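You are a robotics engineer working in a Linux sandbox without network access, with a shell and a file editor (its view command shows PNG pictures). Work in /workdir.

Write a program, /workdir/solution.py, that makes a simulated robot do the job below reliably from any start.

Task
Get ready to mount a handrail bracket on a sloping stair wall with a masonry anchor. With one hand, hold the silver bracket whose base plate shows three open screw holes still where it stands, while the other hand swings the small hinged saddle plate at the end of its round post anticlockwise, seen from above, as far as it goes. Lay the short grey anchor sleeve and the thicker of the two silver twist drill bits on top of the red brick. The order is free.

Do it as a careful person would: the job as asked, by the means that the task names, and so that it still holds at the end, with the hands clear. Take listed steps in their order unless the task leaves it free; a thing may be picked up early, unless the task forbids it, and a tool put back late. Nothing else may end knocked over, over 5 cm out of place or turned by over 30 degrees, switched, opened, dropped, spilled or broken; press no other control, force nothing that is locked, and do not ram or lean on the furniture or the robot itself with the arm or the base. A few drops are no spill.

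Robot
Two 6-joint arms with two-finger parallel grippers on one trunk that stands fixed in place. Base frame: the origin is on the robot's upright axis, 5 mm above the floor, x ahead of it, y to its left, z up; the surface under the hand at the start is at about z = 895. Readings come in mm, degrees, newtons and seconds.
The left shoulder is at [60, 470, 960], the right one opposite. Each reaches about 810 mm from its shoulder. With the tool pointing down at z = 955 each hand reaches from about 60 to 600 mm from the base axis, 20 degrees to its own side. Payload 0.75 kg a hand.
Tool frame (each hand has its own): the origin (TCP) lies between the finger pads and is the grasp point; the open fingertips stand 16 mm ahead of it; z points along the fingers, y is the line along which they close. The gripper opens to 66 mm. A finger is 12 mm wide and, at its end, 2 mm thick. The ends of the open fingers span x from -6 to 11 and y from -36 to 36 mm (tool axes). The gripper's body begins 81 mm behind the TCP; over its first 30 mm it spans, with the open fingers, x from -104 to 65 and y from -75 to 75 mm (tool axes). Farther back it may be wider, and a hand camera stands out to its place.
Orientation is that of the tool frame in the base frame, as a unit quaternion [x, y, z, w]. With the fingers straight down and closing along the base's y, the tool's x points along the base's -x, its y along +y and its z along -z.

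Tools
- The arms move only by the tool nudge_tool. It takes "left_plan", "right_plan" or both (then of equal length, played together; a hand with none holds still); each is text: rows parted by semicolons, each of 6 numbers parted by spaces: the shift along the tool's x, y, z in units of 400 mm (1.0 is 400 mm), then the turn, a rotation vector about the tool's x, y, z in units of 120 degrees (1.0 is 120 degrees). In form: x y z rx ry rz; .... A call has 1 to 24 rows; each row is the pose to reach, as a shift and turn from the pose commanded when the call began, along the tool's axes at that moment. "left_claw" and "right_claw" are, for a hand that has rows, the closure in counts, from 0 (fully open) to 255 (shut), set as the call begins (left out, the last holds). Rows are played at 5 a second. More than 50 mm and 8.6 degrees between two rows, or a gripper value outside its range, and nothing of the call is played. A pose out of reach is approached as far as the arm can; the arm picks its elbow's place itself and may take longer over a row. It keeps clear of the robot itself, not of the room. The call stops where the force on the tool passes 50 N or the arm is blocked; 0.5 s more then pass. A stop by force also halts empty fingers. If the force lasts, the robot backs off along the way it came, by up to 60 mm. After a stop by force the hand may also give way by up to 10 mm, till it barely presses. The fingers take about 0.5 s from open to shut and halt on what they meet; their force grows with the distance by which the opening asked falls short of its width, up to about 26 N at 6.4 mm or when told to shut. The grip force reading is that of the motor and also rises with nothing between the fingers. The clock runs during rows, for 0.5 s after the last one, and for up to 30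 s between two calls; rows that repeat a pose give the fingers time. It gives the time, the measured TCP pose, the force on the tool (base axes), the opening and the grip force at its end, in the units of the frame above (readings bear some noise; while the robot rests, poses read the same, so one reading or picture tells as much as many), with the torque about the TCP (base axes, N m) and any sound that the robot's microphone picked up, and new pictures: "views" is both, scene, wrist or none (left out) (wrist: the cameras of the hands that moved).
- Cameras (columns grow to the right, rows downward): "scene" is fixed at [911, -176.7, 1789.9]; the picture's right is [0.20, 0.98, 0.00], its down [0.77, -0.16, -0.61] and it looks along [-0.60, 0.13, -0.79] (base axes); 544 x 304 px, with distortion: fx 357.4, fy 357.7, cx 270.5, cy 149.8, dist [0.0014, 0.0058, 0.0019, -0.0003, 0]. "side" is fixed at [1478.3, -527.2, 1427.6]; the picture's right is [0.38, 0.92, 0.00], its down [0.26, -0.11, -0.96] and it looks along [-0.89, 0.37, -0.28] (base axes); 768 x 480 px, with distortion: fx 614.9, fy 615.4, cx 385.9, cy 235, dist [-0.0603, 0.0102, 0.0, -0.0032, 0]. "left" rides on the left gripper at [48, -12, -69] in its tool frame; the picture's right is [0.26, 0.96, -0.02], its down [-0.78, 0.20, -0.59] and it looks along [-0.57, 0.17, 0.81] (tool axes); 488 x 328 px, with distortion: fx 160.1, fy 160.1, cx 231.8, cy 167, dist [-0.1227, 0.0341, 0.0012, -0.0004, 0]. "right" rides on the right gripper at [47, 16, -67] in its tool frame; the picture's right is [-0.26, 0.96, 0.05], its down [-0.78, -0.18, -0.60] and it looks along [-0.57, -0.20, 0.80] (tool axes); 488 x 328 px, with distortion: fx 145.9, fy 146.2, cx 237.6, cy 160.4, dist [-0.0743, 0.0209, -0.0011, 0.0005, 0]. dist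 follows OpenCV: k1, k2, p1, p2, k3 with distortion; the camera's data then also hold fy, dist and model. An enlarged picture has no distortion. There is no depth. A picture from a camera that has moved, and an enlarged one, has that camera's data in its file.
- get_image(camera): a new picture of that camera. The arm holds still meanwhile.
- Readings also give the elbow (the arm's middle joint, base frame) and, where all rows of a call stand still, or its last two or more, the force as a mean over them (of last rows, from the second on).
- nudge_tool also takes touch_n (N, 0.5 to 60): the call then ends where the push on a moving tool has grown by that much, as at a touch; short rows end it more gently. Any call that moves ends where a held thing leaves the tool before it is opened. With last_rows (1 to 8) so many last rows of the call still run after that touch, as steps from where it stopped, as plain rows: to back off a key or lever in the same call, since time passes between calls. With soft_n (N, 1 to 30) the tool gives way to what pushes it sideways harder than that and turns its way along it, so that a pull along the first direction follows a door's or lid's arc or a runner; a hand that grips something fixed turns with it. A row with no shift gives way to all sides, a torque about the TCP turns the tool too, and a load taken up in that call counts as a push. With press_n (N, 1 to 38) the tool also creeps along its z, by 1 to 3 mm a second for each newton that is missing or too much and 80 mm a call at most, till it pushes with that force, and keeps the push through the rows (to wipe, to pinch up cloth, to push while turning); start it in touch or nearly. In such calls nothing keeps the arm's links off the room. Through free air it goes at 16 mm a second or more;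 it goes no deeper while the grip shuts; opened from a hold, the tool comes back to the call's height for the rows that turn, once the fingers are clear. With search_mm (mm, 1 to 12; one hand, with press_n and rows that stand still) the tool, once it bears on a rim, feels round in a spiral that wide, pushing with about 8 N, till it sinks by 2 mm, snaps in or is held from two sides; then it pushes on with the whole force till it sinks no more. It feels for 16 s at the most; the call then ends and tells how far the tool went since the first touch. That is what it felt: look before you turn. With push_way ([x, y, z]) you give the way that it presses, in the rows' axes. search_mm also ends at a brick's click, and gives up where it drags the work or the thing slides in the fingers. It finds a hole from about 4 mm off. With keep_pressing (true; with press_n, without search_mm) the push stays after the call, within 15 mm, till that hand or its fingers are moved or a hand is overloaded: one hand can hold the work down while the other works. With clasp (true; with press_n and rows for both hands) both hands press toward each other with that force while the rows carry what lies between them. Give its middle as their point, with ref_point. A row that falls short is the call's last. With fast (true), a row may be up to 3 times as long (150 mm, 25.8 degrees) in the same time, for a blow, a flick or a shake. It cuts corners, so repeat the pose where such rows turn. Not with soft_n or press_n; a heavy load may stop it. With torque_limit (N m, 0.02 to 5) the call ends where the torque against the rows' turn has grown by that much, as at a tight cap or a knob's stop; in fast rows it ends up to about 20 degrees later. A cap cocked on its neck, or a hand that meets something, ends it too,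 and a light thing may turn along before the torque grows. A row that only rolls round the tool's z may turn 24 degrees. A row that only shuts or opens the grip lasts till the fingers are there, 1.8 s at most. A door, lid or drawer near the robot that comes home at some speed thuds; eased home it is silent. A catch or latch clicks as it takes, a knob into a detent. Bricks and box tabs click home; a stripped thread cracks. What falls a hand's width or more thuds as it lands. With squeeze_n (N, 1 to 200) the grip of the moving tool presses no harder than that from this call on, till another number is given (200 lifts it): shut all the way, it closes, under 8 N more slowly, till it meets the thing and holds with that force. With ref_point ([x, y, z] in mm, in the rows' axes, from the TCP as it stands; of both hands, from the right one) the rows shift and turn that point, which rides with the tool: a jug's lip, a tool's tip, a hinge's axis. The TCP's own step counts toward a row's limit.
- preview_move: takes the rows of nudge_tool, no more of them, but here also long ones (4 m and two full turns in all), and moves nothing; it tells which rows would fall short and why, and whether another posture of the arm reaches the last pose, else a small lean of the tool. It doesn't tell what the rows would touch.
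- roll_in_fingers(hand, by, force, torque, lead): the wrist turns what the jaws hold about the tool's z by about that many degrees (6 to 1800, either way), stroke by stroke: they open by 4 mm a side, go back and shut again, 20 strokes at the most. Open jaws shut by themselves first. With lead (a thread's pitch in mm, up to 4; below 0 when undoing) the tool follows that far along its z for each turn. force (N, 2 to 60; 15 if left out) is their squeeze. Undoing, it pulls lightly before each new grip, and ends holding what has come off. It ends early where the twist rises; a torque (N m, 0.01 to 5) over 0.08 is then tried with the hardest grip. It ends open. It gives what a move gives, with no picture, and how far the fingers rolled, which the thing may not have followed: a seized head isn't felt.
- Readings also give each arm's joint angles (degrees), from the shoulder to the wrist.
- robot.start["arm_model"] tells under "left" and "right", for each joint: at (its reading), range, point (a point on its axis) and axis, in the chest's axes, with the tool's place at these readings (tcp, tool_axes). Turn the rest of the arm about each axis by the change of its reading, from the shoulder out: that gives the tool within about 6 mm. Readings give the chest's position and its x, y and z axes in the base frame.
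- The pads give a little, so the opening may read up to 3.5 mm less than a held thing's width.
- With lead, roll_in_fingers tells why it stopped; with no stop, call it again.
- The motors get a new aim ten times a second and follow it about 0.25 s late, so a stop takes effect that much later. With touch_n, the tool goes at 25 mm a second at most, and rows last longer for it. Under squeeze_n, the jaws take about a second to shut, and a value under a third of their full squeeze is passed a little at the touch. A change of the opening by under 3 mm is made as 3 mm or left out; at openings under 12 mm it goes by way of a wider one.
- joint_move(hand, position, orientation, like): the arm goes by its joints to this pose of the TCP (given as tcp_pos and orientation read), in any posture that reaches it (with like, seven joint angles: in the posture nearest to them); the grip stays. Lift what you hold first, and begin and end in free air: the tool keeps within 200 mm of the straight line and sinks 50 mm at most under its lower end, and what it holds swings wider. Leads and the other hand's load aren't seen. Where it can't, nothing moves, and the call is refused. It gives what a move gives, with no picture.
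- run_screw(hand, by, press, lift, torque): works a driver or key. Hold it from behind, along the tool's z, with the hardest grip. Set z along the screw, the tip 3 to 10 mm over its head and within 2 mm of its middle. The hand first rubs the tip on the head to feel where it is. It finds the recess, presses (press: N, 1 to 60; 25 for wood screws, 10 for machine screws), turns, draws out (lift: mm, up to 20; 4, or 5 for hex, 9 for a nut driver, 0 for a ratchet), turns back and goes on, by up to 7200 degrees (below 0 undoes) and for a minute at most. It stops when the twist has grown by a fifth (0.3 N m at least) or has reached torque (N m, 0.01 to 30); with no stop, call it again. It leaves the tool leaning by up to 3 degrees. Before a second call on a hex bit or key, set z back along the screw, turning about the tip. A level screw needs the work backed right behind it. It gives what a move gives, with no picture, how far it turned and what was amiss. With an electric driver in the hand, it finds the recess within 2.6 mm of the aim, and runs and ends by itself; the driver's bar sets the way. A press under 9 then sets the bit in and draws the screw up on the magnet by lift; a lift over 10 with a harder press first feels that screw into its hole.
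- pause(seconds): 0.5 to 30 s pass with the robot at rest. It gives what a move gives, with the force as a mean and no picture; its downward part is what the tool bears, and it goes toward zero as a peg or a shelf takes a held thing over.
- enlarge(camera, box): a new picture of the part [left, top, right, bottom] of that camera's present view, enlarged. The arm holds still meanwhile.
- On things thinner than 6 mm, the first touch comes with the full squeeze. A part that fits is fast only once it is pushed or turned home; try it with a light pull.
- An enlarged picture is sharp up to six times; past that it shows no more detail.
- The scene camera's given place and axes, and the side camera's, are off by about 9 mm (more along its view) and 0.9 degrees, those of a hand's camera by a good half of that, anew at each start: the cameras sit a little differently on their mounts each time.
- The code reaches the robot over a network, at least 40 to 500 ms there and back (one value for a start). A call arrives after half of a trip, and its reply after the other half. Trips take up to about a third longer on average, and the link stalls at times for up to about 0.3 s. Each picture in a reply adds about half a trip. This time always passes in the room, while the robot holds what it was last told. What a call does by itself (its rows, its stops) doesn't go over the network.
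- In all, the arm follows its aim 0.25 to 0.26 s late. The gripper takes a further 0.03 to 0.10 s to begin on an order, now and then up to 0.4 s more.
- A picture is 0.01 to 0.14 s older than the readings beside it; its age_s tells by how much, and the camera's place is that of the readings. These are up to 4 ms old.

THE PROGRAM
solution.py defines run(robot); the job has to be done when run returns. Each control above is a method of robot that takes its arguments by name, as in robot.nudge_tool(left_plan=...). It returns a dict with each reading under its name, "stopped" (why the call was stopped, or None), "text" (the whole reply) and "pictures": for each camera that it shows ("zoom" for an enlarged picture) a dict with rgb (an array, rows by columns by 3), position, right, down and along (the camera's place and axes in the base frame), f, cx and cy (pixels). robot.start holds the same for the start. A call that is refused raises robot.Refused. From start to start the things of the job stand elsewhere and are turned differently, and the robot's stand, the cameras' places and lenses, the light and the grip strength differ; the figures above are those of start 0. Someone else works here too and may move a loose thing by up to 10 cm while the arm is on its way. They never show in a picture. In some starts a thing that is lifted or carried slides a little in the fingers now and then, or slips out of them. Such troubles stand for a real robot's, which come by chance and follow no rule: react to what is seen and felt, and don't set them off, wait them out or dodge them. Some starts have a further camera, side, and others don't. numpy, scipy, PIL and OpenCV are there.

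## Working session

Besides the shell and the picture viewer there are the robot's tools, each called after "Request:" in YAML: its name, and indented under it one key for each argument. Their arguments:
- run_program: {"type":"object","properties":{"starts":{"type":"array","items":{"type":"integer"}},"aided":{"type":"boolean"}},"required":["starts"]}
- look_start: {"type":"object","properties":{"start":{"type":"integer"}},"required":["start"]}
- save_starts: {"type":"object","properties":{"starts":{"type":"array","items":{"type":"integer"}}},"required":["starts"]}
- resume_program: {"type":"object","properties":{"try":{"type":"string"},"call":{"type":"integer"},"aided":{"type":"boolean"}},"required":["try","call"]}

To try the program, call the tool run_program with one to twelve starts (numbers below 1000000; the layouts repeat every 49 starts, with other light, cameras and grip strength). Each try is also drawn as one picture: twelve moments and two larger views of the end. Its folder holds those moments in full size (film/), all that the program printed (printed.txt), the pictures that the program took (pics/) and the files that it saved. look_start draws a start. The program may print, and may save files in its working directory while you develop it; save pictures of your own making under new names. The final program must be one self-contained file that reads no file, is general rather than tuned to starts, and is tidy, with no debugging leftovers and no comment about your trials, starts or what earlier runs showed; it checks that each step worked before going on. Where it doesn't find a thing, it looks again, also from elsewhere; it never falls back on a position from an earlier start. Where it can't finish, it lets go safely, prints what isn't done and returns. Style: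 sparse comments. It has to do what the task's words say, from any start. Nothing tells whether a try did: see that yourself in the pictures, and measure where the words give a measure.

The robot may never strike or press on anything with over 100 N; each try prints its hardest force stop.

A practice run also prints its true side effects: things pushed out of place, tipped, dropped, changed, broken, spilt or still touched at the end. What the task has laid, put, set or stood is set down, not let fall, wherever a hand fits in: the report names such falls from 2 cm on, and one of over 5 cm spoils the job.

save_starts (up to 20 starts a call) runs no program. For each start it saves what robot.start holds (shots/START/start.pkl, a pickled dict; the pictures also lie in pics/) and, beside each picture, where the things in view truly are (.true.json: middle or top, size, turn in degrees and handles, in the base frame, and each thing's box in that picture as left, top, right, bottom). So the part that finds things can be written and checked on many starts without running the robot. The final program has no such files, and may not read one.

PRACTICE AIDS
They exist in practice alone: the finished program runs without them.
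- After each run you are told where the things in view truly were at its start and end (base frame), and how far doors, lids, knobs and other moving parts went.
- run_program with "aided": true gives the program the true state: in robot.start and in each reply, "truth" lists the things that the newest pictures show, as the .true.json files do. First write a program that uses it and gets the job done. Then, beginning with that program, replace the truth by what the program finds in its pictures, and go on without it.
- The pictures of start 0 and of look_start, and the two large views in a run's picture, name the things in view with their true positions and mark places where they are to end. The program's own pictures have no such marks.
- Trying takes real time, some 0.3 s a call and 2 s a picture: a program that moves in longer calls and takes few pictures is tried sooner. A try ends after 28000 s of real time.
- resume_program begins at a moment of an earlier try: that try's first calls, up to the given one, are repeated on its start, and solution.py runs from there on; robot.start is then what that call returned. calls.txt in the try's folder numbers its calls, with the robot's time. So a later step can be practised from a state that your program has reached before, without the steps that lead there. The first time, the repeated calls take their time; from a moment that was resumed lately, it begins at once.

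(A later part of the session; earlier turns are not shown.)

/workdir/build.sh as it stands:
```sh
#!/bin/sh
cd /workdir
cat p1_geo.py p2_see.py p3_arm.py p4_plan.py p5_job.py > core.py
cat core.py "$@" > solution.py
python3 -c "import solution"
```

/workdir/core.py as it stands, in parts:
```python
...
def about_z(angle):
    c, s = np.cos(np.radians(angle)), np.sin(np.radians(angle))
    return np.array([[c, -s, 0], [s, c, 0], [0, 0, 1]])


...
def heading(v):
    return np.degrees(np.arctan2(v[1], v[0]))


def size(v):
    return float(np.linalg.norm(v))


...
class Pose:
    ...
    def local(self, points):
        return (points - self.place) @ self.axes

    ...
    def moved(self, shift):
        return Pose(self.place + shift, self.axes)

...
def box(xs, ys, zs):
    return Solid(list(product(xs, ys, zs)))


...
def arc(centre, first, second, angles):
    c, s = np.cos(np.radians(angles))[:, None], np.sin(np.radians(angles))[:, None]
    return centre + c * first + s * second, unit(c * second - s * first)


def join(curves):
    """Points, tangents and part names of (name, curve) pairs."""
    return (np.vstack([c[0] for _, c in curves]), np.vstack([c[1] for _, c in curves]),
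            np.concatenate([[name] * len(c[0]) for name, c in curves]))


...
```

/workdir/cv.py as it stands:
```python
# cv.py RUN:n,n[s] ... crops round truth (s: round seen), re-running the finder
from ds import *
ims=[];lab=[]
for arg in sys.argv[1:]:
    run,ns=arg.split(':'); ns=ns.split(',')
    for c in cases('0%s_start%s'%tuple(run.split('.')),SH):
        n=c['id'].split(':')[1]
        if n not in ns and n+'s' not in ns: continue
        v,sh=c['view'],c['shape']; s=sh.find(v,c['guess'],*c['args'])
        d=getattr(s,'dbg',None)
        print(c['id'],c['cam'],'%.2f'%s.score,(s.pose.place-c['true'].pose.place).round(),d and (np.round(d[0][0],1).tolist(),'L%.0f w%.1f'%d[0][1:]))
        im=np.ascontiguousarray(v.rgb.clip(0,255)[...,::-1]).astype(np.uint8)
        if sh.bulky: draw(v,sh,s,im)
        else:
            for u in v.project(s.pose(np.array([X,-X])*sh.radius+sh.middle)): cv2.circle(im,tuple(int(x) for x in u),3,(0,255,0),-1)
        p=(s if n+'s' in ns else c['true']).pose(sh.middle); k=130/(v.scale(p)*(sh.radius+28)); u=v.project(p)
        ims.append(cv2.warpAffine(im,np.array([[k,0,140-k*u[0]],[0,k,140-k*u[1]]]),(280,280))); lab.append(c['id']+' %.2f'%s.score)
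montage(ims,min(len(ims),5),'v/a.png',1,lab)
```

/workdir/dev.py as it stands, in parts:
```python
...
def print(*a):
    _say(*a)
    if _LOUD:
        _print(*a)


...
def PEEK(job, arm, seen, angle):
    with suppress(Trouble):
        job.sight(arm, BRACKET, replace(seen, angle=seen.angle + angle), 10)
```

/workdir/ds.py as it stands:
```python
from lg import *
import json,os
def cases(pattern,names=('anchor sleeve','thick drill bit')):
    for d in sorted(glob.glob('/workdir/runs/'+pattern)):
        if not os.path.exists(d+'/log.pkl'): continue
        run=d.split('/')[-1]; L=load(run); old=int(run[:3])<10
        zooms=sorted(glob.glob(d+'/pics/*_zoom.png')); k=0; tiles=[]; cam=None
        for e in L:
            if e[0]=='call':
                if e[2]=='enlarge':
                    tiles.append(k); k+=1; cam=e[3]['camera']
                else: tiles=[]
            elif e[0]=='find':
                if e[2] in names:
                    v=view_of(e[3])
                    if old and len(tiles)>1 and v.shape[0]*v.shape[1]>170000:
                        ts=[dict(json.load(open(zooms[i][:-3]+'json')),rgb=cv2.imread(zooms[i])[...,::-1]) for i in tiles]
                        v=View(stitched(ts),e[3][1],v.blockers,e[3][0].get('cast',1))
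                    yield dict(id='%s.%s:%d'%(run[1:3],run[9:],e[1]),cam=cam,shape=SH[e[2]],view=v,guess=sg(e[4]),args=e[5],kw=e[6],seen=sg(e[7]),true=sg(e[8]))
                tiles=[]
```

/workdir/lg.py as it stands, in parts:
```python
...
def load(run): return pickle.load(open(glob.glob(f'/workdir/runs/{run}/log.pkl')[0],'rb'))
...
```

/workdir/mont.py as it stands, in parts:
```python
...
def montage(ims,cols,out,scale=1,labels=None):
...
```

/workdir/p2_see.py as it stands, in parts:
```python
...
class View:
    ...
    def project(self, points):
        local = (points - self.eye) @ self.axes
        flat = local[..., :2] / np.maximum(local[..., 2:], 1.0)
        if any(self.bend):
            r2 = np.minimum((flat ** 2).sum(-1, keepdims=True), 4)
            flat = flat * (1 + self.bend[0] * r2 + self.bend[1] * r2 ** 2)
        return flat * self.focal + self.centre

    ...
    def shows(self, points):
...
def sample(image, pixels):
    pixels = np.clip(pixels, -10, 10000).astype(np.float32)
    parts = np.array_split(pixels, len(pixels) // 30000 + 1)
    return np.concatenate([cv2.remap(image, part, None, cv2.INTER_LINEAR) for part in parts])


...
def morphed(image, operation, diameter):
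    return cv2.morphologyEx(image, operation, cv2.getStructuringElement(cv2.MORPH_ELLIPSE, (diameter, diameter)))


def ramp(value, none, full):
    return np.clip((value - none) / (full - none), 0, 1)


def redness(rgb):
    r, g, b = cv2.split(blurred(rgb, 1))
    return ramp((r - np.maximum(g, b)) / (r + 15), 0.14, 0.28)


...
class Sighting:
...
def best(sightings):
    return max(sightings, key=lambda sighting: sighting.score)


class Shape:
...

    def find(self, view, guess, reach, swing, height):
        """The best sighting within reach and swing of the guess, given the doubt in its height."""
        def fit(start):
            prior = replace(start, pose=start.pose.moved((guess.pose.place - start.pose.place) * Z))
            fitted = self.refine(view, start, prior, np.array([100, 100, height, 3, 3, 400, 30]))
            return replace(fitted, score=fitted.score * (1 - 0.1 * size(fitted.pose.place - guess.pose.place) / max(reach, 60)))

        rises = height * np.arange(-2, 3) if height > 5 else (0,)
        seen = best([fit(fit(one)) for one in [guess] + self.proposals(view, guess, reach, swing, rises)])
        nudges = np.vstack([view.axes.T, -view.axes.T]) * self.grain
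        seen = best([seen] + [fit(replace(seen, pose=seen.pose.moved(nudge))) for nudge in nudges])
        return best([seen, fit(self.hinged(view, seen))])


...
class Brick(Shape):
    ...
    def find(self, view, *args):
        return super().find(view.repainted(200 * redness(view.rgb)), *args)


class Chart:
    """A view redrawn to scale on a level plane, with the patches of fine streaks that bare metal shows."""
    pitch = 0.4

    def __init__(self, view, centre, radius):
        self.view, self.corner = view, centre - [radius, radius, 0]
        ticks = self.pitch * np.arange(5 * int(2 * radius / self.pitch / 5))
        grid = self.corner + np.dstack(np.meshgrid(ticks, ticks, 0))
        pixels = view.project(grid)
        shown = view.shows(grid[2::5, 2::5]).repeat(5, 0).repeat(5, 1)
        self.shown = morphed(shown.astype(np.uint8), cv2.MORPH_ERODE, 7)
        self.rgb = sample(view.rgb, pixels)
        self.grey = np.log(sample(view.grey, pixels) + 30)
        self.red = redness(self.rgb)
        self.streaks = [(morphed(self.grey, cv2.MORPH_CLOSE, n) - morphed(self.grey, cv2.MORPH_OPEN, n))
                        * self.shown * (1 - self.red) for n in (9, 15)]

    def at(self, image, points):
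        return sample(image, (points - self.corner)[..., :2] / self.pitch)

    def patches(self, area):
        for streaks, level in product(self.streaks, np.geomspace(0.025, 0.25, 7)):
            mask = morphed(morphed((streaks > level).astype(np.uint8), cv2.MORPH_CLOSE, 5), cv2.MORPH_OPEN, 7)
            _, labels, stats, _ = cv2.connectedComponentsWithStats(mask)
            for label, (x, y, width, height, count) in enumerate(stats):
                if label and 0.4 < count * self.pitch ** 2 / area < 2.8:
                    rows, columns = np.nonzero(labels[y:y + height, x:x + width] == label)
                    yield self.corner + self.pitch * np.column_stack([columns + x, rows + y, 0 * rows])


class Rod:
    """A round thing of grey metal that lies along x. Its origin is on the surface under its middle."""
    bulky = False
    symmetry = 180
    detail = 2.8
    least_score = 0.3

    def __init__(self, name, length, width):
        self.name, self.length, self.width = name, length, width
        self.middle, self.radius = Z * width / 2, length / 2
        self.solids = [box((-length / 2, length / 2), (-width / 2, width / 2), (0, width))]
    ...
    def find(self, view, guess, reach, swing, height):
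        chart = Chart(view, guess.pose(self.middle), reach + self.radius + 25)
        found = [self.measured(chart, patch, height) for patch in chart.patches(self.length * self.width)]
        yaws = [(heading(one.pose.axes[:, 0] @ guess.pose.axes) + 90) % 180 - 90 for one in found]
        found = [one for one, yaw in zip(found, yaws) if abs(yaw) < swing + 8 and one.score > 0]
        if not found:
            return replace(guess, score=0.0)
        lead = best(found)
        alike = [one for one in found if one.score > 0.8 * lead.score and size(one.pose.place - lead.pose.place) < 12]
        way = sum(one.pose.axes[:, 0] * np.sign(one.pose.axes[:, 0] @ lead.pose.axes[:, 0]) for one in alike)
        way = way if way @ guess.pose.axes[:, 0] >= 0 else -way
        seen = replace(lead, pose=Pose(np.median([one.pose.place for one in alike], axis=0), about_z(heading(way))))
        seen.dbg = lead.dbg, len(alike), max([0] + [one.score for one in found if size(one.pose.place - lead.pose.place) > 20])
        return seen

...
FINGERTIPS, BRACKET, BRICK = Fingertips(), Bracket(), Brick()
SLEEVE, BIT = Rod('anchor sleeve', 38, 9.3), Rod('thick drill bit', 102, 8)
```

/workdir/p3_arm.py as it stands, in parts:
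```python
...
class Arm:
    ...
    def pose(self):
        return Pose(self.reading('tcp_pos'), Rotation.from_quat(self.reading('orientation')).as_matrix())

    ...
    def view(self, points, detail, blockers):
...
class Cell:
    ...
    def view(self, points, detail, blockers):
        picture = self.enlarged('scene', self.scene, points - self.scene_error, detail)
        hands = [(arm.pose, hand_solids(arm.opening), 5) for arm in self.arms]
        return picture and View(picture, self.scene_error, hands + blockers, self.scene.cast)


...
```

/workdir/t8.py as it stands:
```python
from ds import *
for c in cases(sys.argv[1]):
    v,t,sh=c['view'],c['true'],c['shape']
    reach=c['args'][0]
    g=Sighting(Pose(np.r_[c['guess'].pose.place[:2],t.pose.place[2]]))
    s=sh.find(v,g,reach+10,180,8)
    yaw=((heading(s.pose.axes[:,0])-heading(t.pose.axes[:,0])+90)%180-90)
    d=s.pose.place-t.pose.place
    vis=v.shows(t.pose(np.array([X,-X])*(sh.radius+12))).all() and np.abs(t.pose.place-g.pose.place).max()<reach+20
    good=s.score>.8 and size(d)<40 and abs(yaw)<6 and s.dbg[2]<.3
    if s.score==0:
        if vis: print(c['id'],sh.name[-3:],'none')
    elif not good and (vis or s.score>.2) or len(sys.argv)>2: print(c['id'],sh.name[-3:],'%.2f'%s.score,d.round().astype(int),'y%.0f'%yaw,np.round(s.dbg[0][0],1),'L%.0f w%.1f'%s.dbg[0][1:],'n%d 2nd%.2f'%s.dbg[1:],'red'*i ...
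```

View /workdir/v/a.png

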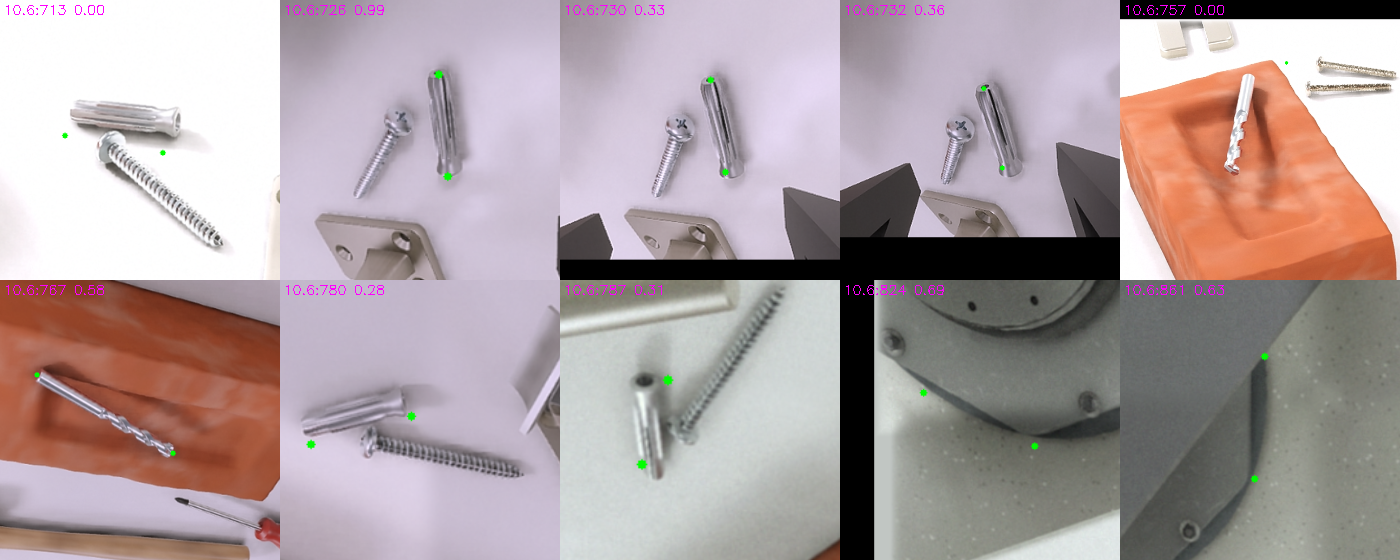

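```bash
cd /workdir
python3 - <<'E'
s=open('p2_see.py').read()
a=s.index('class Chart:'); b=s.index('    def find(self, view, guess, reach, swing, height):\n        chart')
s=s[:a]+'''class Chart:
    """A view redrawn to scale on a level plane, with the patches of fine streaks that bare metal shows."""
    pitch = 0.4

    def __init__(self, view, centre, radius):
        self.eye, self.corner = view.eye, centre - [radius, radius, 0]
        ticks = self.pitch * np.arange(5 * int(2 * radius / self.pitch / 5))
        grid = self.corner + np.dstack(np.meshgrid(ticks, ticks, 0))
        pixels = view.project(grid)
        shown = view.shows(grid[2::5, 2::5]).repeat(5, 0).repeat(5, 1)
        self.shown = morphed(shown.astype(np.uint8), cv2.MORPH_ERODE, 7)
        self.rgb = sample(view.rgb, pixels)
        self.grey = np.log(sample(view.grey, pixels) + 30)
        self.red = redness(self.rgb)
        self.gleams = morphed(self.grey, cv2.MORPH_TOPHAT, 9)
        amid_red = 0.3 * morphed((self.red > 0.5).astype(np.uint8), cv2.MORPH_BLACKHAT, 35).astype(np.float32)
        contrasts = (morphed(self.grey, cv2.MORPH_CLOSE, n) - morphed(self.grey, cv2.MORPH_OPEN, n) for n in (9, 15))
        self.streaks = [np.maximum(contrast * (1 - self.red), amid_red) * self.shown for contrast in contrasts]

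    def at(self, image, points):
        return sample(image, (points - self.corner)[..., :2] / self.pitch)

    def patches(self, least, most):
        for streaks, level in product(self.streaks, np.geomspace(0.025, 0.25, 7)):
            mask = morphed(morphed((streaks > level).astype(np.uint8), cv2.MORPH_CLOSE, 5), cv2.MORPH_OPEN, 7)
            _, labels, stats, _ = cv2.connectedComponentsWithStats(mask)
            for label, (x, y, width, height, count) in enumerate(stats):
                if label and least < count * self.pitch ** 2 < most:
                    rows, columns = np.nonzero(labels[y:y + height, x:x + width] == label)
                    yield self.corner + self.pitch * np.column_stack([columns + x, rows + y, 0 * rows])

    def strips(self, length, width):
        """The straight strips that make up the patches; things that touch share a patch."""
        normals = arc(0 * X, X, Y, np.arange(0, 180, 3))[0]
        for patch in self.patches(0.4 * length * width, 2 * length * width + 1500):
            rest = np.ones(len(patch), bool)
            while rest.sum() * self.pitch ** 2 > 0.35 * length * width:
                offsets = (patch - patch.mean(0)) @ normals.T
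                offsets -= offsets.min() - 10
                counts = [np.bincount(row.astype(int), minlength=int(offsets.max()) + 10) for row in offsets[rest][::3].T]
                votes = cv2.GaussianBlur(np.float32(counts), (21, 1), width / 3)
                angle, offset = np.unravel_index(votes.argmax(), votes.shape)
                inside = np.abs(offsets[:, angle] - offset - 0.5) < width / 2 + 1.5
                rest &= ~inside
                yield patch[inside]


class Rod:
    """A round thing of grey metal that lies along x. Its origin is on the surface under its middle."""
    bulky = False
    symmetry = 180
    detail = 2.8
    least_score = 0.25

    def __init__(self, name, length, width, taper):
        self.name, self.length, self.width, self.taper = name, length, width, taper
        self.middle, self.radius = Z * width / 2, length / 2
        self.solids = [box((-length / 2, length / 2), (-width / 2, width / 2), (0, width))]

    def measured(self, chart, strip, height):
        def probe(image, xs, ys):
            return chart.at(image, frame(np.dstack(np.meshgrid(xs, ys * slant, 0))))

        frame = Pose(strip.mean(0), about_z(heading(np.linalg.eigh(np.cov(strip[:, :2].T))[1][:, 1])))
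        eye, along = frame.local(chart.eye), frame.local(strip)[:, 0]
        slant = np.hypot(1, eye[1] / eye[2])
        ends = np.array([along.min(), along.max()])
        beyond = ends[:, None] + np.outer([-1, 1], [2.5, 4, 5.5])
        ends += [1, -1] * (0.5 + 0.4 * (self.width - self.taper) * np.abs(eye[0] - ends) / eye[2])
        excess = np.ptp(ends) / self.length - 1
        if abs(excess) > 0.55:
            return Sighting(frame)

        # A shadow is even along the rod, so the band that varies lengthwise is the metal itself.
        xs, ys = np.arange(ends[0] + 2, ends[1] - 2, chart.pitch), np.arange(-10, 10, chart.pitch)
        core, flanks = np.linspace(-0.3, 0.3, 9) * self.width, np.array([-1, 1]) * self.width
        changes = np.abs(np.gradient(probe(chart.grey, xs, ys), axis=1)) * probe(chart.shown, xs, ys)
        changes = np.minimum(changes, np.percentile(changes, 85)).mean(1)
        band = ramp((changes - changes.min()) / (np.ptp(changes) + 1e-6), 0.35, 0.65) + 1e-6
        frame = frame.moved(frame.axes[:, 1] * np.average(ys, weights=band) * slant)

        free = np.array([probe(chart.shown, stretch, core).all() for stretch in beyond])
        if free.all() or excess > 0:
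            doubt = np.hypot(height / eye[2], 0.02 + 1.2 / self.length)
            middle, fit = ends.mean(), np.exp(-(excess / doubt) ** 2 / 10)
        else:
            middle, fit = (ends + [self.radius, -self.radius])[free.argmax()], 0.5 * free.any() * ramp(excess, -0.6, -0.2)
        crosswise, lengthwise = np.abs(np.gradient(probe(chart.grey, xs, ys[18:33]))).mean((1, 2)) + 1e-6
        strength = np.median(probe(chart.streaks[1], xs, core)) + 1e-6
        runs_on = max(probe(chart.streaks[1], stretch, core).mean(0).min() for stretch in beyond) / strength
        colour = probe(chart.rgb, xs, core).mean((0, 1)) + 1
        ground = probe(chart.rgb, xs, 1.4 * flanks).mean((1, 2)).max() + 1
        gleam = np.percentile(probe(chart.gleams, xs, core).max(0), 60)
        checks = [fit, ramp(abs(band.sum() * chart.pitch - self.width - 0.7) - self.taper, 3.2, 2),
                  ramp(crosswise / lengthwise, 1.5, 2.6), ramp(strength, 0.05, 0.1), ramp(gleam, 0.02, 0.045),
                  ramp(runs_on, 0.4, 0.15), ramp(np.ptp(colour) / colour.mean(), 0.34, 0.22), ramp(colour.mean() / ground, 0.48, 0.62)]
        seen = Sighting(Pose(frame(middle * X) - self.middle, frame.axes), score=np.prod(checks),
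                        on_red=probe(chart.red, xs, flanks).mean() > 0.55)
        seen.dbg = checks, np.ptp(ends), band.sum() * chart.pitch
        return seen

'''+s[b:]
s=s.replace("[self.measured(chart, patch, height) for patch in chart.patches(self.length * self.width)]","[self.measured(chart, strip, max(height, 9)) for strip in chart.strips(self.length, self.width)]")
s=s.replace("Rod('anchor sleeve', 38, 9.3), Rod('thick drill bit', 102, 8)","Rod('anchor sleeve', 38, 9.3, 2), Rod('thick drill bit', 102, 8, 0)")
open('p2_see.py','w').write(s)
E
./build.sh dev.py; time python3 t8.py '0[01][90]*' | tr -s ' ' | sed 's/\. / /g'
```

```text
09.18:93 bit 0.26 [-2 0 0] y-2 [0.3 1 1 1 1 1 1 1 ] L62 w9.8 n11 2nd0.00 
09.18:134 bit none
09.18:150 eve 0.97 [ 2 -29 0] y-9 [1 1 1 1 1 1 1 1.] L37 w11.2 n3 2nd0.00 
09.18:177 eve 1.00 [ 1 -28 0] y-8 [1 1 1 1 1 1 1 1.] L38 w10.1 n5 2nd0.00 
09.2:95 bit 0.50 [-2 -8 0] y1 [0.5 1 1 1 1 1 1 1 ] L95 w9.9 n7 2nd0.09 
09.2:161 eve 1.00 [ 1 -24 0] y-4 [1 1 1 1 1 1 1 1.] L38 w11.6 n7 2nd0.49 
09.2:169 eve 0.91 [ 167 -340 0] y35 [0.9 1 1 1 1 1 1 1 ] L40 w9.0 n1 2nd0.23 
09.2:199 eve 0.50 [ 163 -343 0] y38 [0.5 1 1 1 1 1 1 1 ] L34 w9.0 n7 2nd0.05 
09.2:206 eve 0.28 [-210 -422 0] y-52 [0.4 1 1 1 1 1 1 0.7] L28 w7.3 n2 2nd0.00 
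09.24:124 bit 1.00 [ -3 -14 0] y1 [1 1 1 1 1 1 1 1.] L103 w9.4 n7 2nd0.95 
09.24:138 bit 0.65 [-3 -3 0] y3 [1 0.7 1 1 1 1 1 1 ] L102 w6.3 n1 2nd0.00 
09.32:86 bit 0.96 [-15 -18 0] y-1 [1 1 1 1 1 1 1 1.] L99 w9.5 n6 2nd0.78 
09.32:91 bit 0.50 [ -7 -14 0] y-1 [0.5 1 1 1 1 1 1 1 ] L86 w8.3 n11 2nd0.16 
09.32:94 bit 0.33 [-25 53 0] y54 [0.5 1 0.7 1 1 1 1 1 ] L82 w8.7 n3 2nd0.15 
09.32:97 bit 0.77 [-22 40 0] y53 [0.8 1 1 1 1 1 1 1 ] L71 w10.0 n2 2nd0.07 
09.32:117 bit 0.97 [-15 -18 0] y-1 [1 1 1 1 1 1 1 1.] L99 w9.1 n6 2nd0.82 
09.32:122 bit 0.50 [ -7 -14 0] y-1 [0.5 1 1 1 1 1 1 1 ] L83 w8.6 n9 2nd0.17 
09.32:125 bit 0.24 [-25 55 0] y54 [0.5 1 0.5 1 1 1 1 1 ] L80 w7.8 n3 2nd0.00 
09.32:128 bit 0.47 [-22 39 0] y50 [0.8 1 0.6 1 1 1 1 1 ] L71 w8.3 n2 2nd0.22 
09.32:142 eve 0.98 [-14 -17 0] y-1 [1 1 1 1 1 1 1 1.] L39 w9.4 n3 2nd0.73 
09.32:169 eve 1.00 [-14 -18 0] y-1 [1 1 1 1 1 1 1 1.] L38 w10.0 n3 2nd0.31 
10.18:176 eve 1.00 [ 1 -1 0] y0 [1 1 1 1 1 1 1 1.] L38 w13.0 n8 2nd0.37 
10.18:186 eve 0.68 [-1 -1 0] y2 [1 1 0.7 1 1 1 1 1 ] L39 w10.0 n7 2nd0.00 
10.18:255 eve 0.56 [ 2 -6 0] y8 [0.6 1 1 1 1 1 1 1 ] L43 w11.3 n13 2nd0.00 red
10.18:262 eve 0.69 [ 4 -3 0] y2 [0.7 1 1 1 1 1 1 1 ] L43 w11.9 n14 2nd0.60 red
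10.18:270 bit 0.35 [-3 -3 0] y0 [0.9 0.4 1 1 1 1 1 1 ] L99 w5.9 n13 2nd0.00 red
10.18:280 bit 0.06 [ 2 -3 0] y0 [1 0.1 1 1 1 1 0.9 1 ] L101 w11.8 n5 2nd0.00 red
10.18:289 eve 0.65 [ -90 -118 0] y-2 [0.9 1 1 1 1 0.8 1 1 ] L41 w6.0 n4 2nd0.62 
10.18:295 eve 0.75 [ -6 -31 0] y16 [0.8 1 1 1 1 1 1 1 ] L42 w12.7 n11 2nd0.50 red
10.18:311 eve 0.27 [-190 -44 0] y-50 [0.9 0.3 0.9 1 1 1 1 1 ] L40 w5.2 n1 2nd0.00 
10.18:319 eve 0.41 [-349 147 0] y-74 [0.5 1 1 1 1 1 1 0.9] L44 w7.7 n2 2nd0.07 
10.18:334 eve 1.00 [-347 -288 0] y-71 [1 1 1 1 1 1 1 1.] L38 w7.3 n4 2nd0.27 
10.18:357 eve 0.32 [ -77 -672 0] y-61 [0.4 1 1 1 1 0.9 1 1 ] L26 w9.3 n3 2nd0.04 
10.18:364 eve 0.26 [-337 -434 0] y-79 [1 1 0.6 1 1 0.5 1 0.9] L37 w9.1 n1 2nd0.07 
10.18:368 eve 0.52 [ 2 -7 0] y7 [0.6 1 0.9 1 1 1 1 1 ] L43 w10.1 n6 2nd0.00 red
10.18:375 eve 0.68 [ 4 -3 0] y2 [0.7 1 1 1 1 1 1 1 ] L43 w12.6 n14 2nd0.49 red
10.18:383 bit 0.75 [-3 -3 0] y0 [0.9 0.8 1 1 1 1 1 1 ] L99 w6.5 n1 2nd0.00 red
10.18:393 bit 0.00 [-117 -250 0] y-16 [0.2 0.7 0.5 1 1 1 0.1 0.2] L58 w11.1 n1 2nd0.00 
10.18:402 eve 0.66 [ 4 -3 0] y1 [0.7 1 1 1 1 1 1 1 ] L43 w12.2 n14 2nd0.63 red
10.18:410 eve 1.00 [-250 -114 0] y40 [1 1 1 1 1 1 1 1.] L38 w6.1 n5 2nd0.70 
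10.18:418 eve 0.23 [-82 308 0] y37 [0.6 1 1 0.5 1 0.7 1 1 ] L43 w9.1 n1 2nd0.00 
10.18:434 eve 0.43 [-350 149 0] y-71 [0.6 1 1 1 1 1 1 0.8] L44 w10.0 n1 2nd0.02 
10.18:449 eve 0.93 [-347 -287 0] y-72 [0.9 1 1 1 1 1 1 1 ] L40 w7.3 n2 2nd0.45 
10.18:472 eve 0.50 [ -73 -683 0] y-43 [0.5 1 1 1 1 1 1 1 ] L36 w8.3 n3 2nd0.16 
10.18:479 eve 0.22 [-338 -435 0] y-78 [1 1 0.4 1 1 0.6 1 0.9] L38 w7.3 n1 2nd0.17 
10.18:483 eve 0.56 [ 2 -6 0] y8 [0.6 1 1 1 1 1 1 1 ] L43 w10.4 n14 2nd0.00 red
10.18:490 eve 0.84 [ -87 -124 0] y-1 [0.9 1 1 1 1 1 1 0.9] L40 w6.3 n1 2nd0.68 
10.18:498 bit 0.51 [-3 -3 0] y0 [0.9 0.5 1 1 1 1 1 1 ] L99 w6.2 n1 2nd0.00 red
10.18:508 bit 0.13 [ 2 -3 0] y0 [1 0.1 1 1 1 1 0.9 1 ] L101 w11.7 n8 2nd0.01 red
10.2:212 bit 0.97 [ -5 -10 0] y-5 [1 1 1 1 1 1 1 1.] L96 w8.3 n6 2nd0.37 
10.2:322 eve 0.19 [ -45 -133 0] y19 [0.2 1 1 1 1 1 1 1 ] L46 w6.2 n2 2nd0.00 
10.2:329 eve 0.45 [-113 -157 0] y-2 [0.6 1 1 1 1 0.7 1 1 ] L43 w8.1 n1 2nd0.03 
10.2:340 eve none
10.2:347 eve 0.07 [ 65 -160 0] y14 [0.1 0.9 1 1 1 1 1 1 ] L17 w5.9 n1 2nd0.00 
10.2:354 eve 0.04 [-104 -139 0] y10 [0.8 1 1 0.4 0.1 1 1 1 ] L41 w8.5 n2 2nd0.00 
10.2:361 eve 0.50 [-328 -79 0] y76 [0.5 1 1 1 1 1 1 1 ] L36 w6.6 n4 2nd0.04 
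10.2:369 eve 0.33 [ 49 -224 0] y28 [0.5 1 0.7 1 1 1 1 1 ] L29 w7.3 n1 2nd0.28 
10.2:375 eve 0.18 [ -45 -133 0] y18 [0.2 1 1 1 1 1 1 1 ] L47 w6.4 n3 2nd0.00 
10.2:385 eve 0.38 [ 135 -150 0] y55 [0.4 1 1 1 1 1 1 1 ] L32 w10.1 n1 2nd0.32 
10.2:390 eve 0.01 [ 63 -169 0] y65 [0.1 1 0.3 1 1 1 1 0.8] L25 w9.9 n1 2nd0.00 
10.2:398 eve 0.83 [ -41 -302 0] y-42 [0.8 1 1 1 1 1 1 1 ] L35 w9.6 n2 2nd0.26 
10.2:406 eve 0.05 [-104 -138 0] y10 [0.6 1 1 0.6 0.2 1 1 1 ] L44 w8.0 n2 2nd0.00 
10.2:414 eve 0.60 [-209 -43 0] y-28 [0.6 1 1 1 1 1 1 1 ] L43 w6.4 n1 2nd0.39 
10.2:421 eve 0.98 [ -37 -369 0] y34 [1 1 1 1 1 1 1 1.] L37 w7.8 n6 2nd0.94 
10.2:427 eve 0.20 [ -45 -133 0] y18 [0.2 1 1 1 1 1 1 1 ] L46 w6.3 n2 2nd0.00 
10.32:149 eve 0.98 [2 1 0] y2 [1 1 1 1 1 1 1 1.] L38 w12.4 n8 2nd0.44 
10.32:199 eve 1.00 [3 1 0] y-7 [1 1 1 1 1 1 1 1.] L38 w10.2 n14 2nd0.10 red
10.6:637 bit 0.97 [ 5 -12 0] y-2 [1 1 1 1 1 1 1 1.] L101 w10.0 n2 2nd0.87 
10.6:651 bit 0.93 [-10 -8 0] y-1 [0.9 1 1 1 1 1 1 1 ] L88 w7.5 n7 2nd0.40 
10.6:696 bit 0.00 [-69 -68 0] y65 [0 0.6 1 1 1 1 1 1 ] L55 w6.2 n1 2nd0.00 
10.6:707 bit 0.71 [ 5 -17 0] y-0 [0.7 1 1 1 1 1 1 1 ] L94 w6.7 n13 2nd0.25 red
10.6:713 eve 1.00 [ 3 -13 0] y-13 [1 1 1 1 1 1 1 1.] L38 w11.7 n8 2nd0.31 
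10.6:721 eve 1.00 [ 11 -21 0] y-1 [1 1 1 1 1 1 1 1.] L38 w8.1 n7 2nd0.49 
10.6:726 eve 0.98 [ 0 -12 0] y-3 [1 1 1 1 1 1 1 1.] L40 w8.4 n6 2nd0.64 
10.6:730 eve 1.00 [ -1 -10 0] y-5 [1 1 1 1 1 1 1 1.] L39 w7.6 n9 2nd0.91 
10.6:732 eve 1.00 [ 0 -8 0] y-7 [1 1 1 1 1 1 1 1.] L37 w6.9 n10 2nd1.00 
10.6:752 eve 0.47 [ 148 -167 0] y-68 [0.5 1 1 1 1 1 1 1 ] L44 w8.5 n14 2nd0.00 red
10.6:757 bit 0.00 [-69 -68 0] y67 [0 0.5 1 1 1 1 1 1 ] L55 w6.1 n1 2nd0.00 
10.6:767 bit 0.75 [ 5 -17 0] y-0 [0.8 1 1 1 1 1 1 1 ] L94 w6.9 n14 2nd0.27 red
10.6:773 eve 0.80 [ 3 -12 0] y-23 [0.9 1 0.9 1 1 1 1 1 ] L40 w12.7 n4 2nd0.74 
10.6:780 eve 1.00 [ 13 -18 0] y-9 [1 1 1 1 1 1 1 1.] L38 w13.7 n7 2nd0.00 
10.6:787 eve 0.93 [ -6 -16 0] y-13 [0.9 1 1 1 1 1 1 1 ] L36 w13.1 n2 2nd0.01 
10.6:794 eve none
10.6:809 eve 0.50 [ 13 -27 0] y-2 [0.5 1 1 1 1 1 1 1 ] L31 w11.3 n5 2nd0.04 
10.6:824 eve 0.46 [-269 243 0] y13 [0.5 1 1 1 1 1 1 0.9] L37 w9.4 n3 2nd0.21 
10.6:830 eve 0.45 [-265 123 0] y-13 [0.9 1 0.6 1 1 0.9 1 1 ] L36 w6.2 n2 2nd0.00 
10.6:837 eve 0.99 [ 147 -169 0] y-69 [1 1 1 1 1 1 1 1.] L39 w7.8 n5 2nd0.00 red
10.6:842 bit 0.00 [-69 -68 0] y67 [0 0.6 0.9 1 1 1 1 1 ] L54 w6.3 n1 2nd0.00 
10.6:852 bit 0.74 [ 5 -17 0] y-0 [0.7 1 1 1 1 1 1 1 ] L94 w6.7 n14 2nd0.24 red
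10.6:871 eve 0.97 [ 147 -169 0] y-69 [1 1 1 1 1 1 1 1.] L39 w7.9 n3 2nd0.00 red
10.6:876 bit 0.00 [-69 -68 0] y65 [0 0.4 1 1 1 1 1 1 ] L55 w5.9 n1 2nd0.00 
10.6:886 bit 0.72 [ 5 -17 0] y-0 [0.7 1 1 1 1 1 1 1 ] L94 w8.0 n14 2nd0.13 red
10.6:906 eve 0.22 [-260 238 0] y-11 [1 1 1 1 1 0.3 1 0.8] L37 w8.6 n1 2nd0.03 
10.6:913 eve none
10.6:933 eve 1.00 [ -4 -16 0] y-7 [1 1 1 1 1 1 1 1.] L38 w13.2 n4 2nd0.02 
10.6:951 eve 0.50 [ 12 -26 0] y-10 [0.5 1 1 1 1 1 1 1 ] L34 w10.9 n8 2nd0.16 
10.6:965 eve 0.62 [ -67 -657 0] y26 [0.6 1 1 1 1 1 1 1 ] L43 w7.2 n1 2nd0.39 
10.6:973 eve 0.99 [ 147 -169 0] y-69 [1 1 1 1 1 1 1 1.] L39 w7.8 n5 2nd0.00 red
10.6:978 bit 0.00 [-69 -68 0] y64 [0 0.4 1 1 1 1 1 1 ] L55 w6.0 n2 2nd0.00 
10.6:988 bit 0.74 [ 5 -17 0] y-0 [0.7 1 1 1 1 1 1 1 ] L94 w7.0 n14 2nd0.17 red
10.6:998 eve 0.38 [-423 -400 0] y-15 [0.4 1 0.9 1 1 1 1 1 ] L28 w6.2 n1 2nd0.08 
10.6:1006 eve 0.69 [ -67 -658 0] y25 [0.7 1 1 1 1 1 1 1 ] L42 w9.3 n2 2nd0.21 
10.6:1014 eve 0.99 [ 147 -169 0] y-69 [1 1 1 1 1 1 1 1.] L39 w7.7 n5 2nd0.00 red
10.6:1019 bit 0.00 [-69 -68 0] y67 [0 0.6 1 1 1 1 1 1 ] L54 w6.3 n2 2nd0.00 
10.6:1029 bit 0.56 [ 5 -17 0] y-0 [0.7 0.8 1 1 1 1 1 1 ] L94 w6.4 n14 2nd0.16 red
10.6:1046 eve 0.66 [ -67 -657 0] y25 [0.7 1 1 1 1 1 1 1 ] L42 w8.4 n2 2nd0.18 
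10.6:1054 eve 0.47 [ 148 -167 0] y-68 [0.5 1 1 1 1 1 1 1 ] L44 w8.6 n14 2nd0.00 red
10.6:1059 bit 0.00 [-69 -68 0] y65 [0 0.7 1 1 1 1 1 1 ] L55 w6.3 n1 2nd0.00 
10.6:1069 bit 0.71 [ 5 -17 0] y-0 [0.7 1 1 1 1 1 1 1 ] L94 w6.7 n14 2nd0.32 red
real	1m35.400s
user	2m36.513s
sys	0m2.457s
```

```bash
cd /workdir && python3 - <<'E'
s=open('p2_see.py').read()
a=s.index('        # A shadow is even'); b=s.index('        seen.dbg = checks')
s=s[:a]+'''        xs, ys = np.arange(ends[0] + 2, ends[1] - 2, chart.pitch), np.arange(-10, 10, chart.pitch)
        core, flanks = np.linspace(-0.3, 0.3, 9) * self.width, np.array([-1, 1]) * (self.width / 2 + 5)
        on_red = probe(chart.red, xs, flanks).mean() > 0.55
        if on_red:
            band = ramp(probe(chart.amid_red, xs, ys).mean(1), 0.3, 0.5) + 1e-6
        else:
            # A shadow is even along the rod, so the band that varies lengthwise is the metal itself.
            changes = np.abs(np.gradient(probe(chart.grey, xs, ys), axis=1)) * probe(chart.shown, xs, ys)
            changes = np.minimum(changes, np.percentile(changes, 95)).mean(1)
            band = ramp((changes - changes.min()) / (np.ptp(changes) + 1e-6), 0.3, 0.55) + 1e-6
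        frame = frame.moved(frame.axes[:, 1] * np.average(ys, weights=band) * slant)

        free = np.array([probe(chart.shown, stretch, core).all() for stretch in beyond])
        if free.all() or excess > 0:
            doubt = np.hypot(height / eye[2], 0.02 + 1.2 / self.length) * (1 + on_red)
            middle, fit = ends.mean(), np.exp(-(excess / doubt) ** 2 / 10)
        else:
            middle, fit = (ends + [self.radius, -self.radius])[free.argmax()], 0.5 * free.any() * ramp(excess, -0.6, -0.2)
        strength = np.median(probe(chart.streaks[1], xs, core)) + 1e-6
        runs_on = max(probe(chart.streaks[1], stretch, core).mean(0).min() for stretch in beyond) / strength
        checks = [fit, ramp(abs(band.sum() * chart.pitch - self.width - 0.4) - self.taper, 2.8, 1.6), ramp(runs_on, 0.4, 0.15)]
        if not on_red:
            crosswise, lengthwise = np.abs(np.gradient(probe(chart.grey, xs, ys[18:33]))).mean((1, 2)) + 1e-6
            colour = probe(chart.rgb, xs, core).mean((0, 1)) + 1
            gleam = np.percentile(probe(chart.gleams, xs, core).max(0), 60)
            rim = np.linspace(*beyond[:, -1], 30)
            clear = (probe(chart.shown, rim, flanks) > 0) & (probe(chart.red, rim, flanks) < 0.2)
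            if clear.mean() < 0.3:
                return Sighting(frame)
            clutter = np.percentile(probe(chart.streaks[0], rim, flanks)[clear], 70) / strength
            dark, light = np.percentile(probe(chart.grey, rim, flanks)[clear], [22, 85])
            shade = probe(chart.grey, xs, core).mean() - light
            raw = dict(lw=crosswise / lengthwise, st=strength, gl=gleam, ti=np.ptp(colour) / colour.mean(), cl=clutter, ev=light - dark, li=np.exp(light) - 30, sh=shade, ro=runs_on, w=band.sum() * chart.pitch, L=np.ptp(ends))
            checks += [ramp(crosswise / lengthwise, 1.5, 2.6), ramp(strength, 0.05, 0.1), ramp(gleam, 0.02, 0.045),
                       ramp(np.ptp(colour) / colour.mean(), 0.34, 0.22), ramp(shade, -0.6, -0.4), ramp(clutter, 0.25, 0.12), ramp(light - dark, 0.45, 0.25)]
        seen = Sighting(Pose(frame(middle * X) - self.middle, frame.axes), score=np.prod(checks), on_red=on_red)
        seen.raw = {} if on_red else raw
'''+s[b:]
s=s.replace("        amid_red = 0.3 * morphed(","        self.amid_red = morphed(").replace("(1 - self.red), amid_red)","(1 - self.red), 0.3 * self.amid_red)")
open('p2_see.py','w').write(s)
E
./build.sh dev.py; cat > t8.py <<'E'
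# evaluates rod finder: best true / best false candidate per case -> R.pkl; t9.py shows
from ds import *
from multiprocessing import Pool
cv2.setNumThreads(1)
def one(run):
    R=[]
    for c in cases(run):
        v,t,sh=c['view'],c['true'],c['shape']; reach=c['args'][0]
        z=c['guess'].pose.place[2]; z=t.pose.place[2] if abs(z-t.pose.place[2])<30 else z
        g=Pose(np.r_[c['guess'].pose.place[:2],z]); chart=Chart(v,g(sh.middle),reach+sh.radius+25)
        F=[sh.measured(chart,p,9) for p in chart.strips(sh.length,sh.width)]
        yaw=lambda s:(heading(s.pose.axes[:,0])-heading(t.pose.axes[:,0])+90)%180-90
        ok=lambda s:size(s.pose.place-t.pose.place)<40 and abs(yaw(s))<25
        vis=v.shows(t.pose(np.array([X,0*X,-X])*(sh.radius+12))).all() and np.abs(t.pose.place-g.place).max()<min(reach+20,reach+20 if z==t.pose.place[2] else 0)
        for k in(1,0):
            S=[s for s in F if ok(s)==k and s.score>0 and (k or reach>40)]
            if k and not vis or not k and not S: continue
            s=best(S) if S else t
            gr=np.dstack(list(np.meshgrid(np.arange(-60,60,.5),np.arange(-18,18,.5)))+[np.full((72,240),4.5)])
            R.append(dict(id=c['id']+c['cam'][0],name=sh.name[0],ok=k,score=s.score,yaw=yaw(s),red=s.on_red,raw=getattr(s,'raw',{}),dbg=getattr(s,'dbg',None),im=sample(v.rgb,v.project(s.pose(gr))).clip(0,255).astype(np.uint8)[...,::-1]))
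    return R
if __name__=='__main__':
    runs=[d.split('/')[-1] for p in sys.argv[1:] for d in sorted(glob.glob('/workdir/runs/'+p))]
    pickle.dump(sum(Pool(2).map(one,runs,1),[]),open('R.pkl','wb'))
E
cat > t9.py <<'E'
from ds import *
R=pickle.load(open('R.pkl','rb'))
for n in'at':
    T=[r for r in R if r['ok'] and r['name']==n]; F=[r for r in R if not r['ok'] and r['name']==n]
    print(n,'true',len(T),'<.25:',sum(r['score']<.25 for r in T),'<.55:',sum(r['score']<.55 for r in T),'yaw90/98',np.percentile([abs(r['yaw']) for r in T],[90,98]).round(),' false >.25:',sum(r['score']>.25 for r in F),'>.55:',sum(r['score']>.55 for r in F))
    T=[r['raw'] for r in T if r['raw']]
    print('   ',' '.join('%s %.3g/%.3g/%.3g'%(k,*np.percentile([t[k] for t in T],[1,50,99]).round(2)) for k in T[0]))
S=sorted([r for r in R if r['ok'] and r['score']<.7],key=lambda r:r['score'])[:15]+sorted([r for r in R if not r['ok'] and r['score']>.2],key=lambda r:-r['score'])[:15]
ims=[]
for r in S:
    im=np.vstack([np.zeros((18,240,3),np.uint8),r['im'],np.zeros((28,240,3),np.uint8)]); im=np.hstack([im,0*im[:,:40]])
    w=['%s%.3g'%(k,round(float(v),2)) for k,v in r['raw'].items()] or [str(r['dbg'] and np.round(r['dbg'][0]+list(r['dbg'][1:]),1))]
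    for j in(0,1): cv2.putText(im,' '.join(w[6*j:6*j+6]).replace('0.','.'),(0,101+13*j),0,.4,(255,255,255),1)
    ims.append(im)
montage(ims,5,'v/a.png',1,['%s %s %s %.2f'%('FT'[r['ok']],r['name'],r['id'],r['score']) for r in S])
E
export OMP_NUM_THREADS=1 OPENBLAS_NUM_THREADS=1; time python3 t8.py '009*' '010*' && python3 t9.py
```

```text
a true 56 <.25: 7 <.55: 7 yaw90/98 [ 9. 14.]  false >.25: 26 >.55: 7
    lw 2.33/4.71/6.69 st 0.11/0.19/0.41 gl 0.11/0.2/0.37 ti 0.01/0.1/0.15 cl 0/0.01/0.09 ev 0.01/0.05/0.24 li 176/190/206 sh -0.4/-0.15/-0 ro 0.01/0.02/0.05 w 6.87/10.1/13.9 L 36/38.1/40.3
t true 56 <.25: 0 <.55: 8 yaw90/98 [3. 5.]  false >.25: 1 >.55: 0
    lw 2.94/3.74/6.37 st 0.11/0.26/0.37 gl 0.06/0.22/0.31 ti 0.01/0.1/0.17 cl 0/0.01/0.02 ev 0.06/0.16/0.27 li 171/185/198 sh -0.32/-0.18/-0.07 ro 0.01/0.01/0.15 w 7.17/8.14/9.56 L 68/100/103
real	1m0.245s
user	1m31.028s
sys	0m1.564s
```

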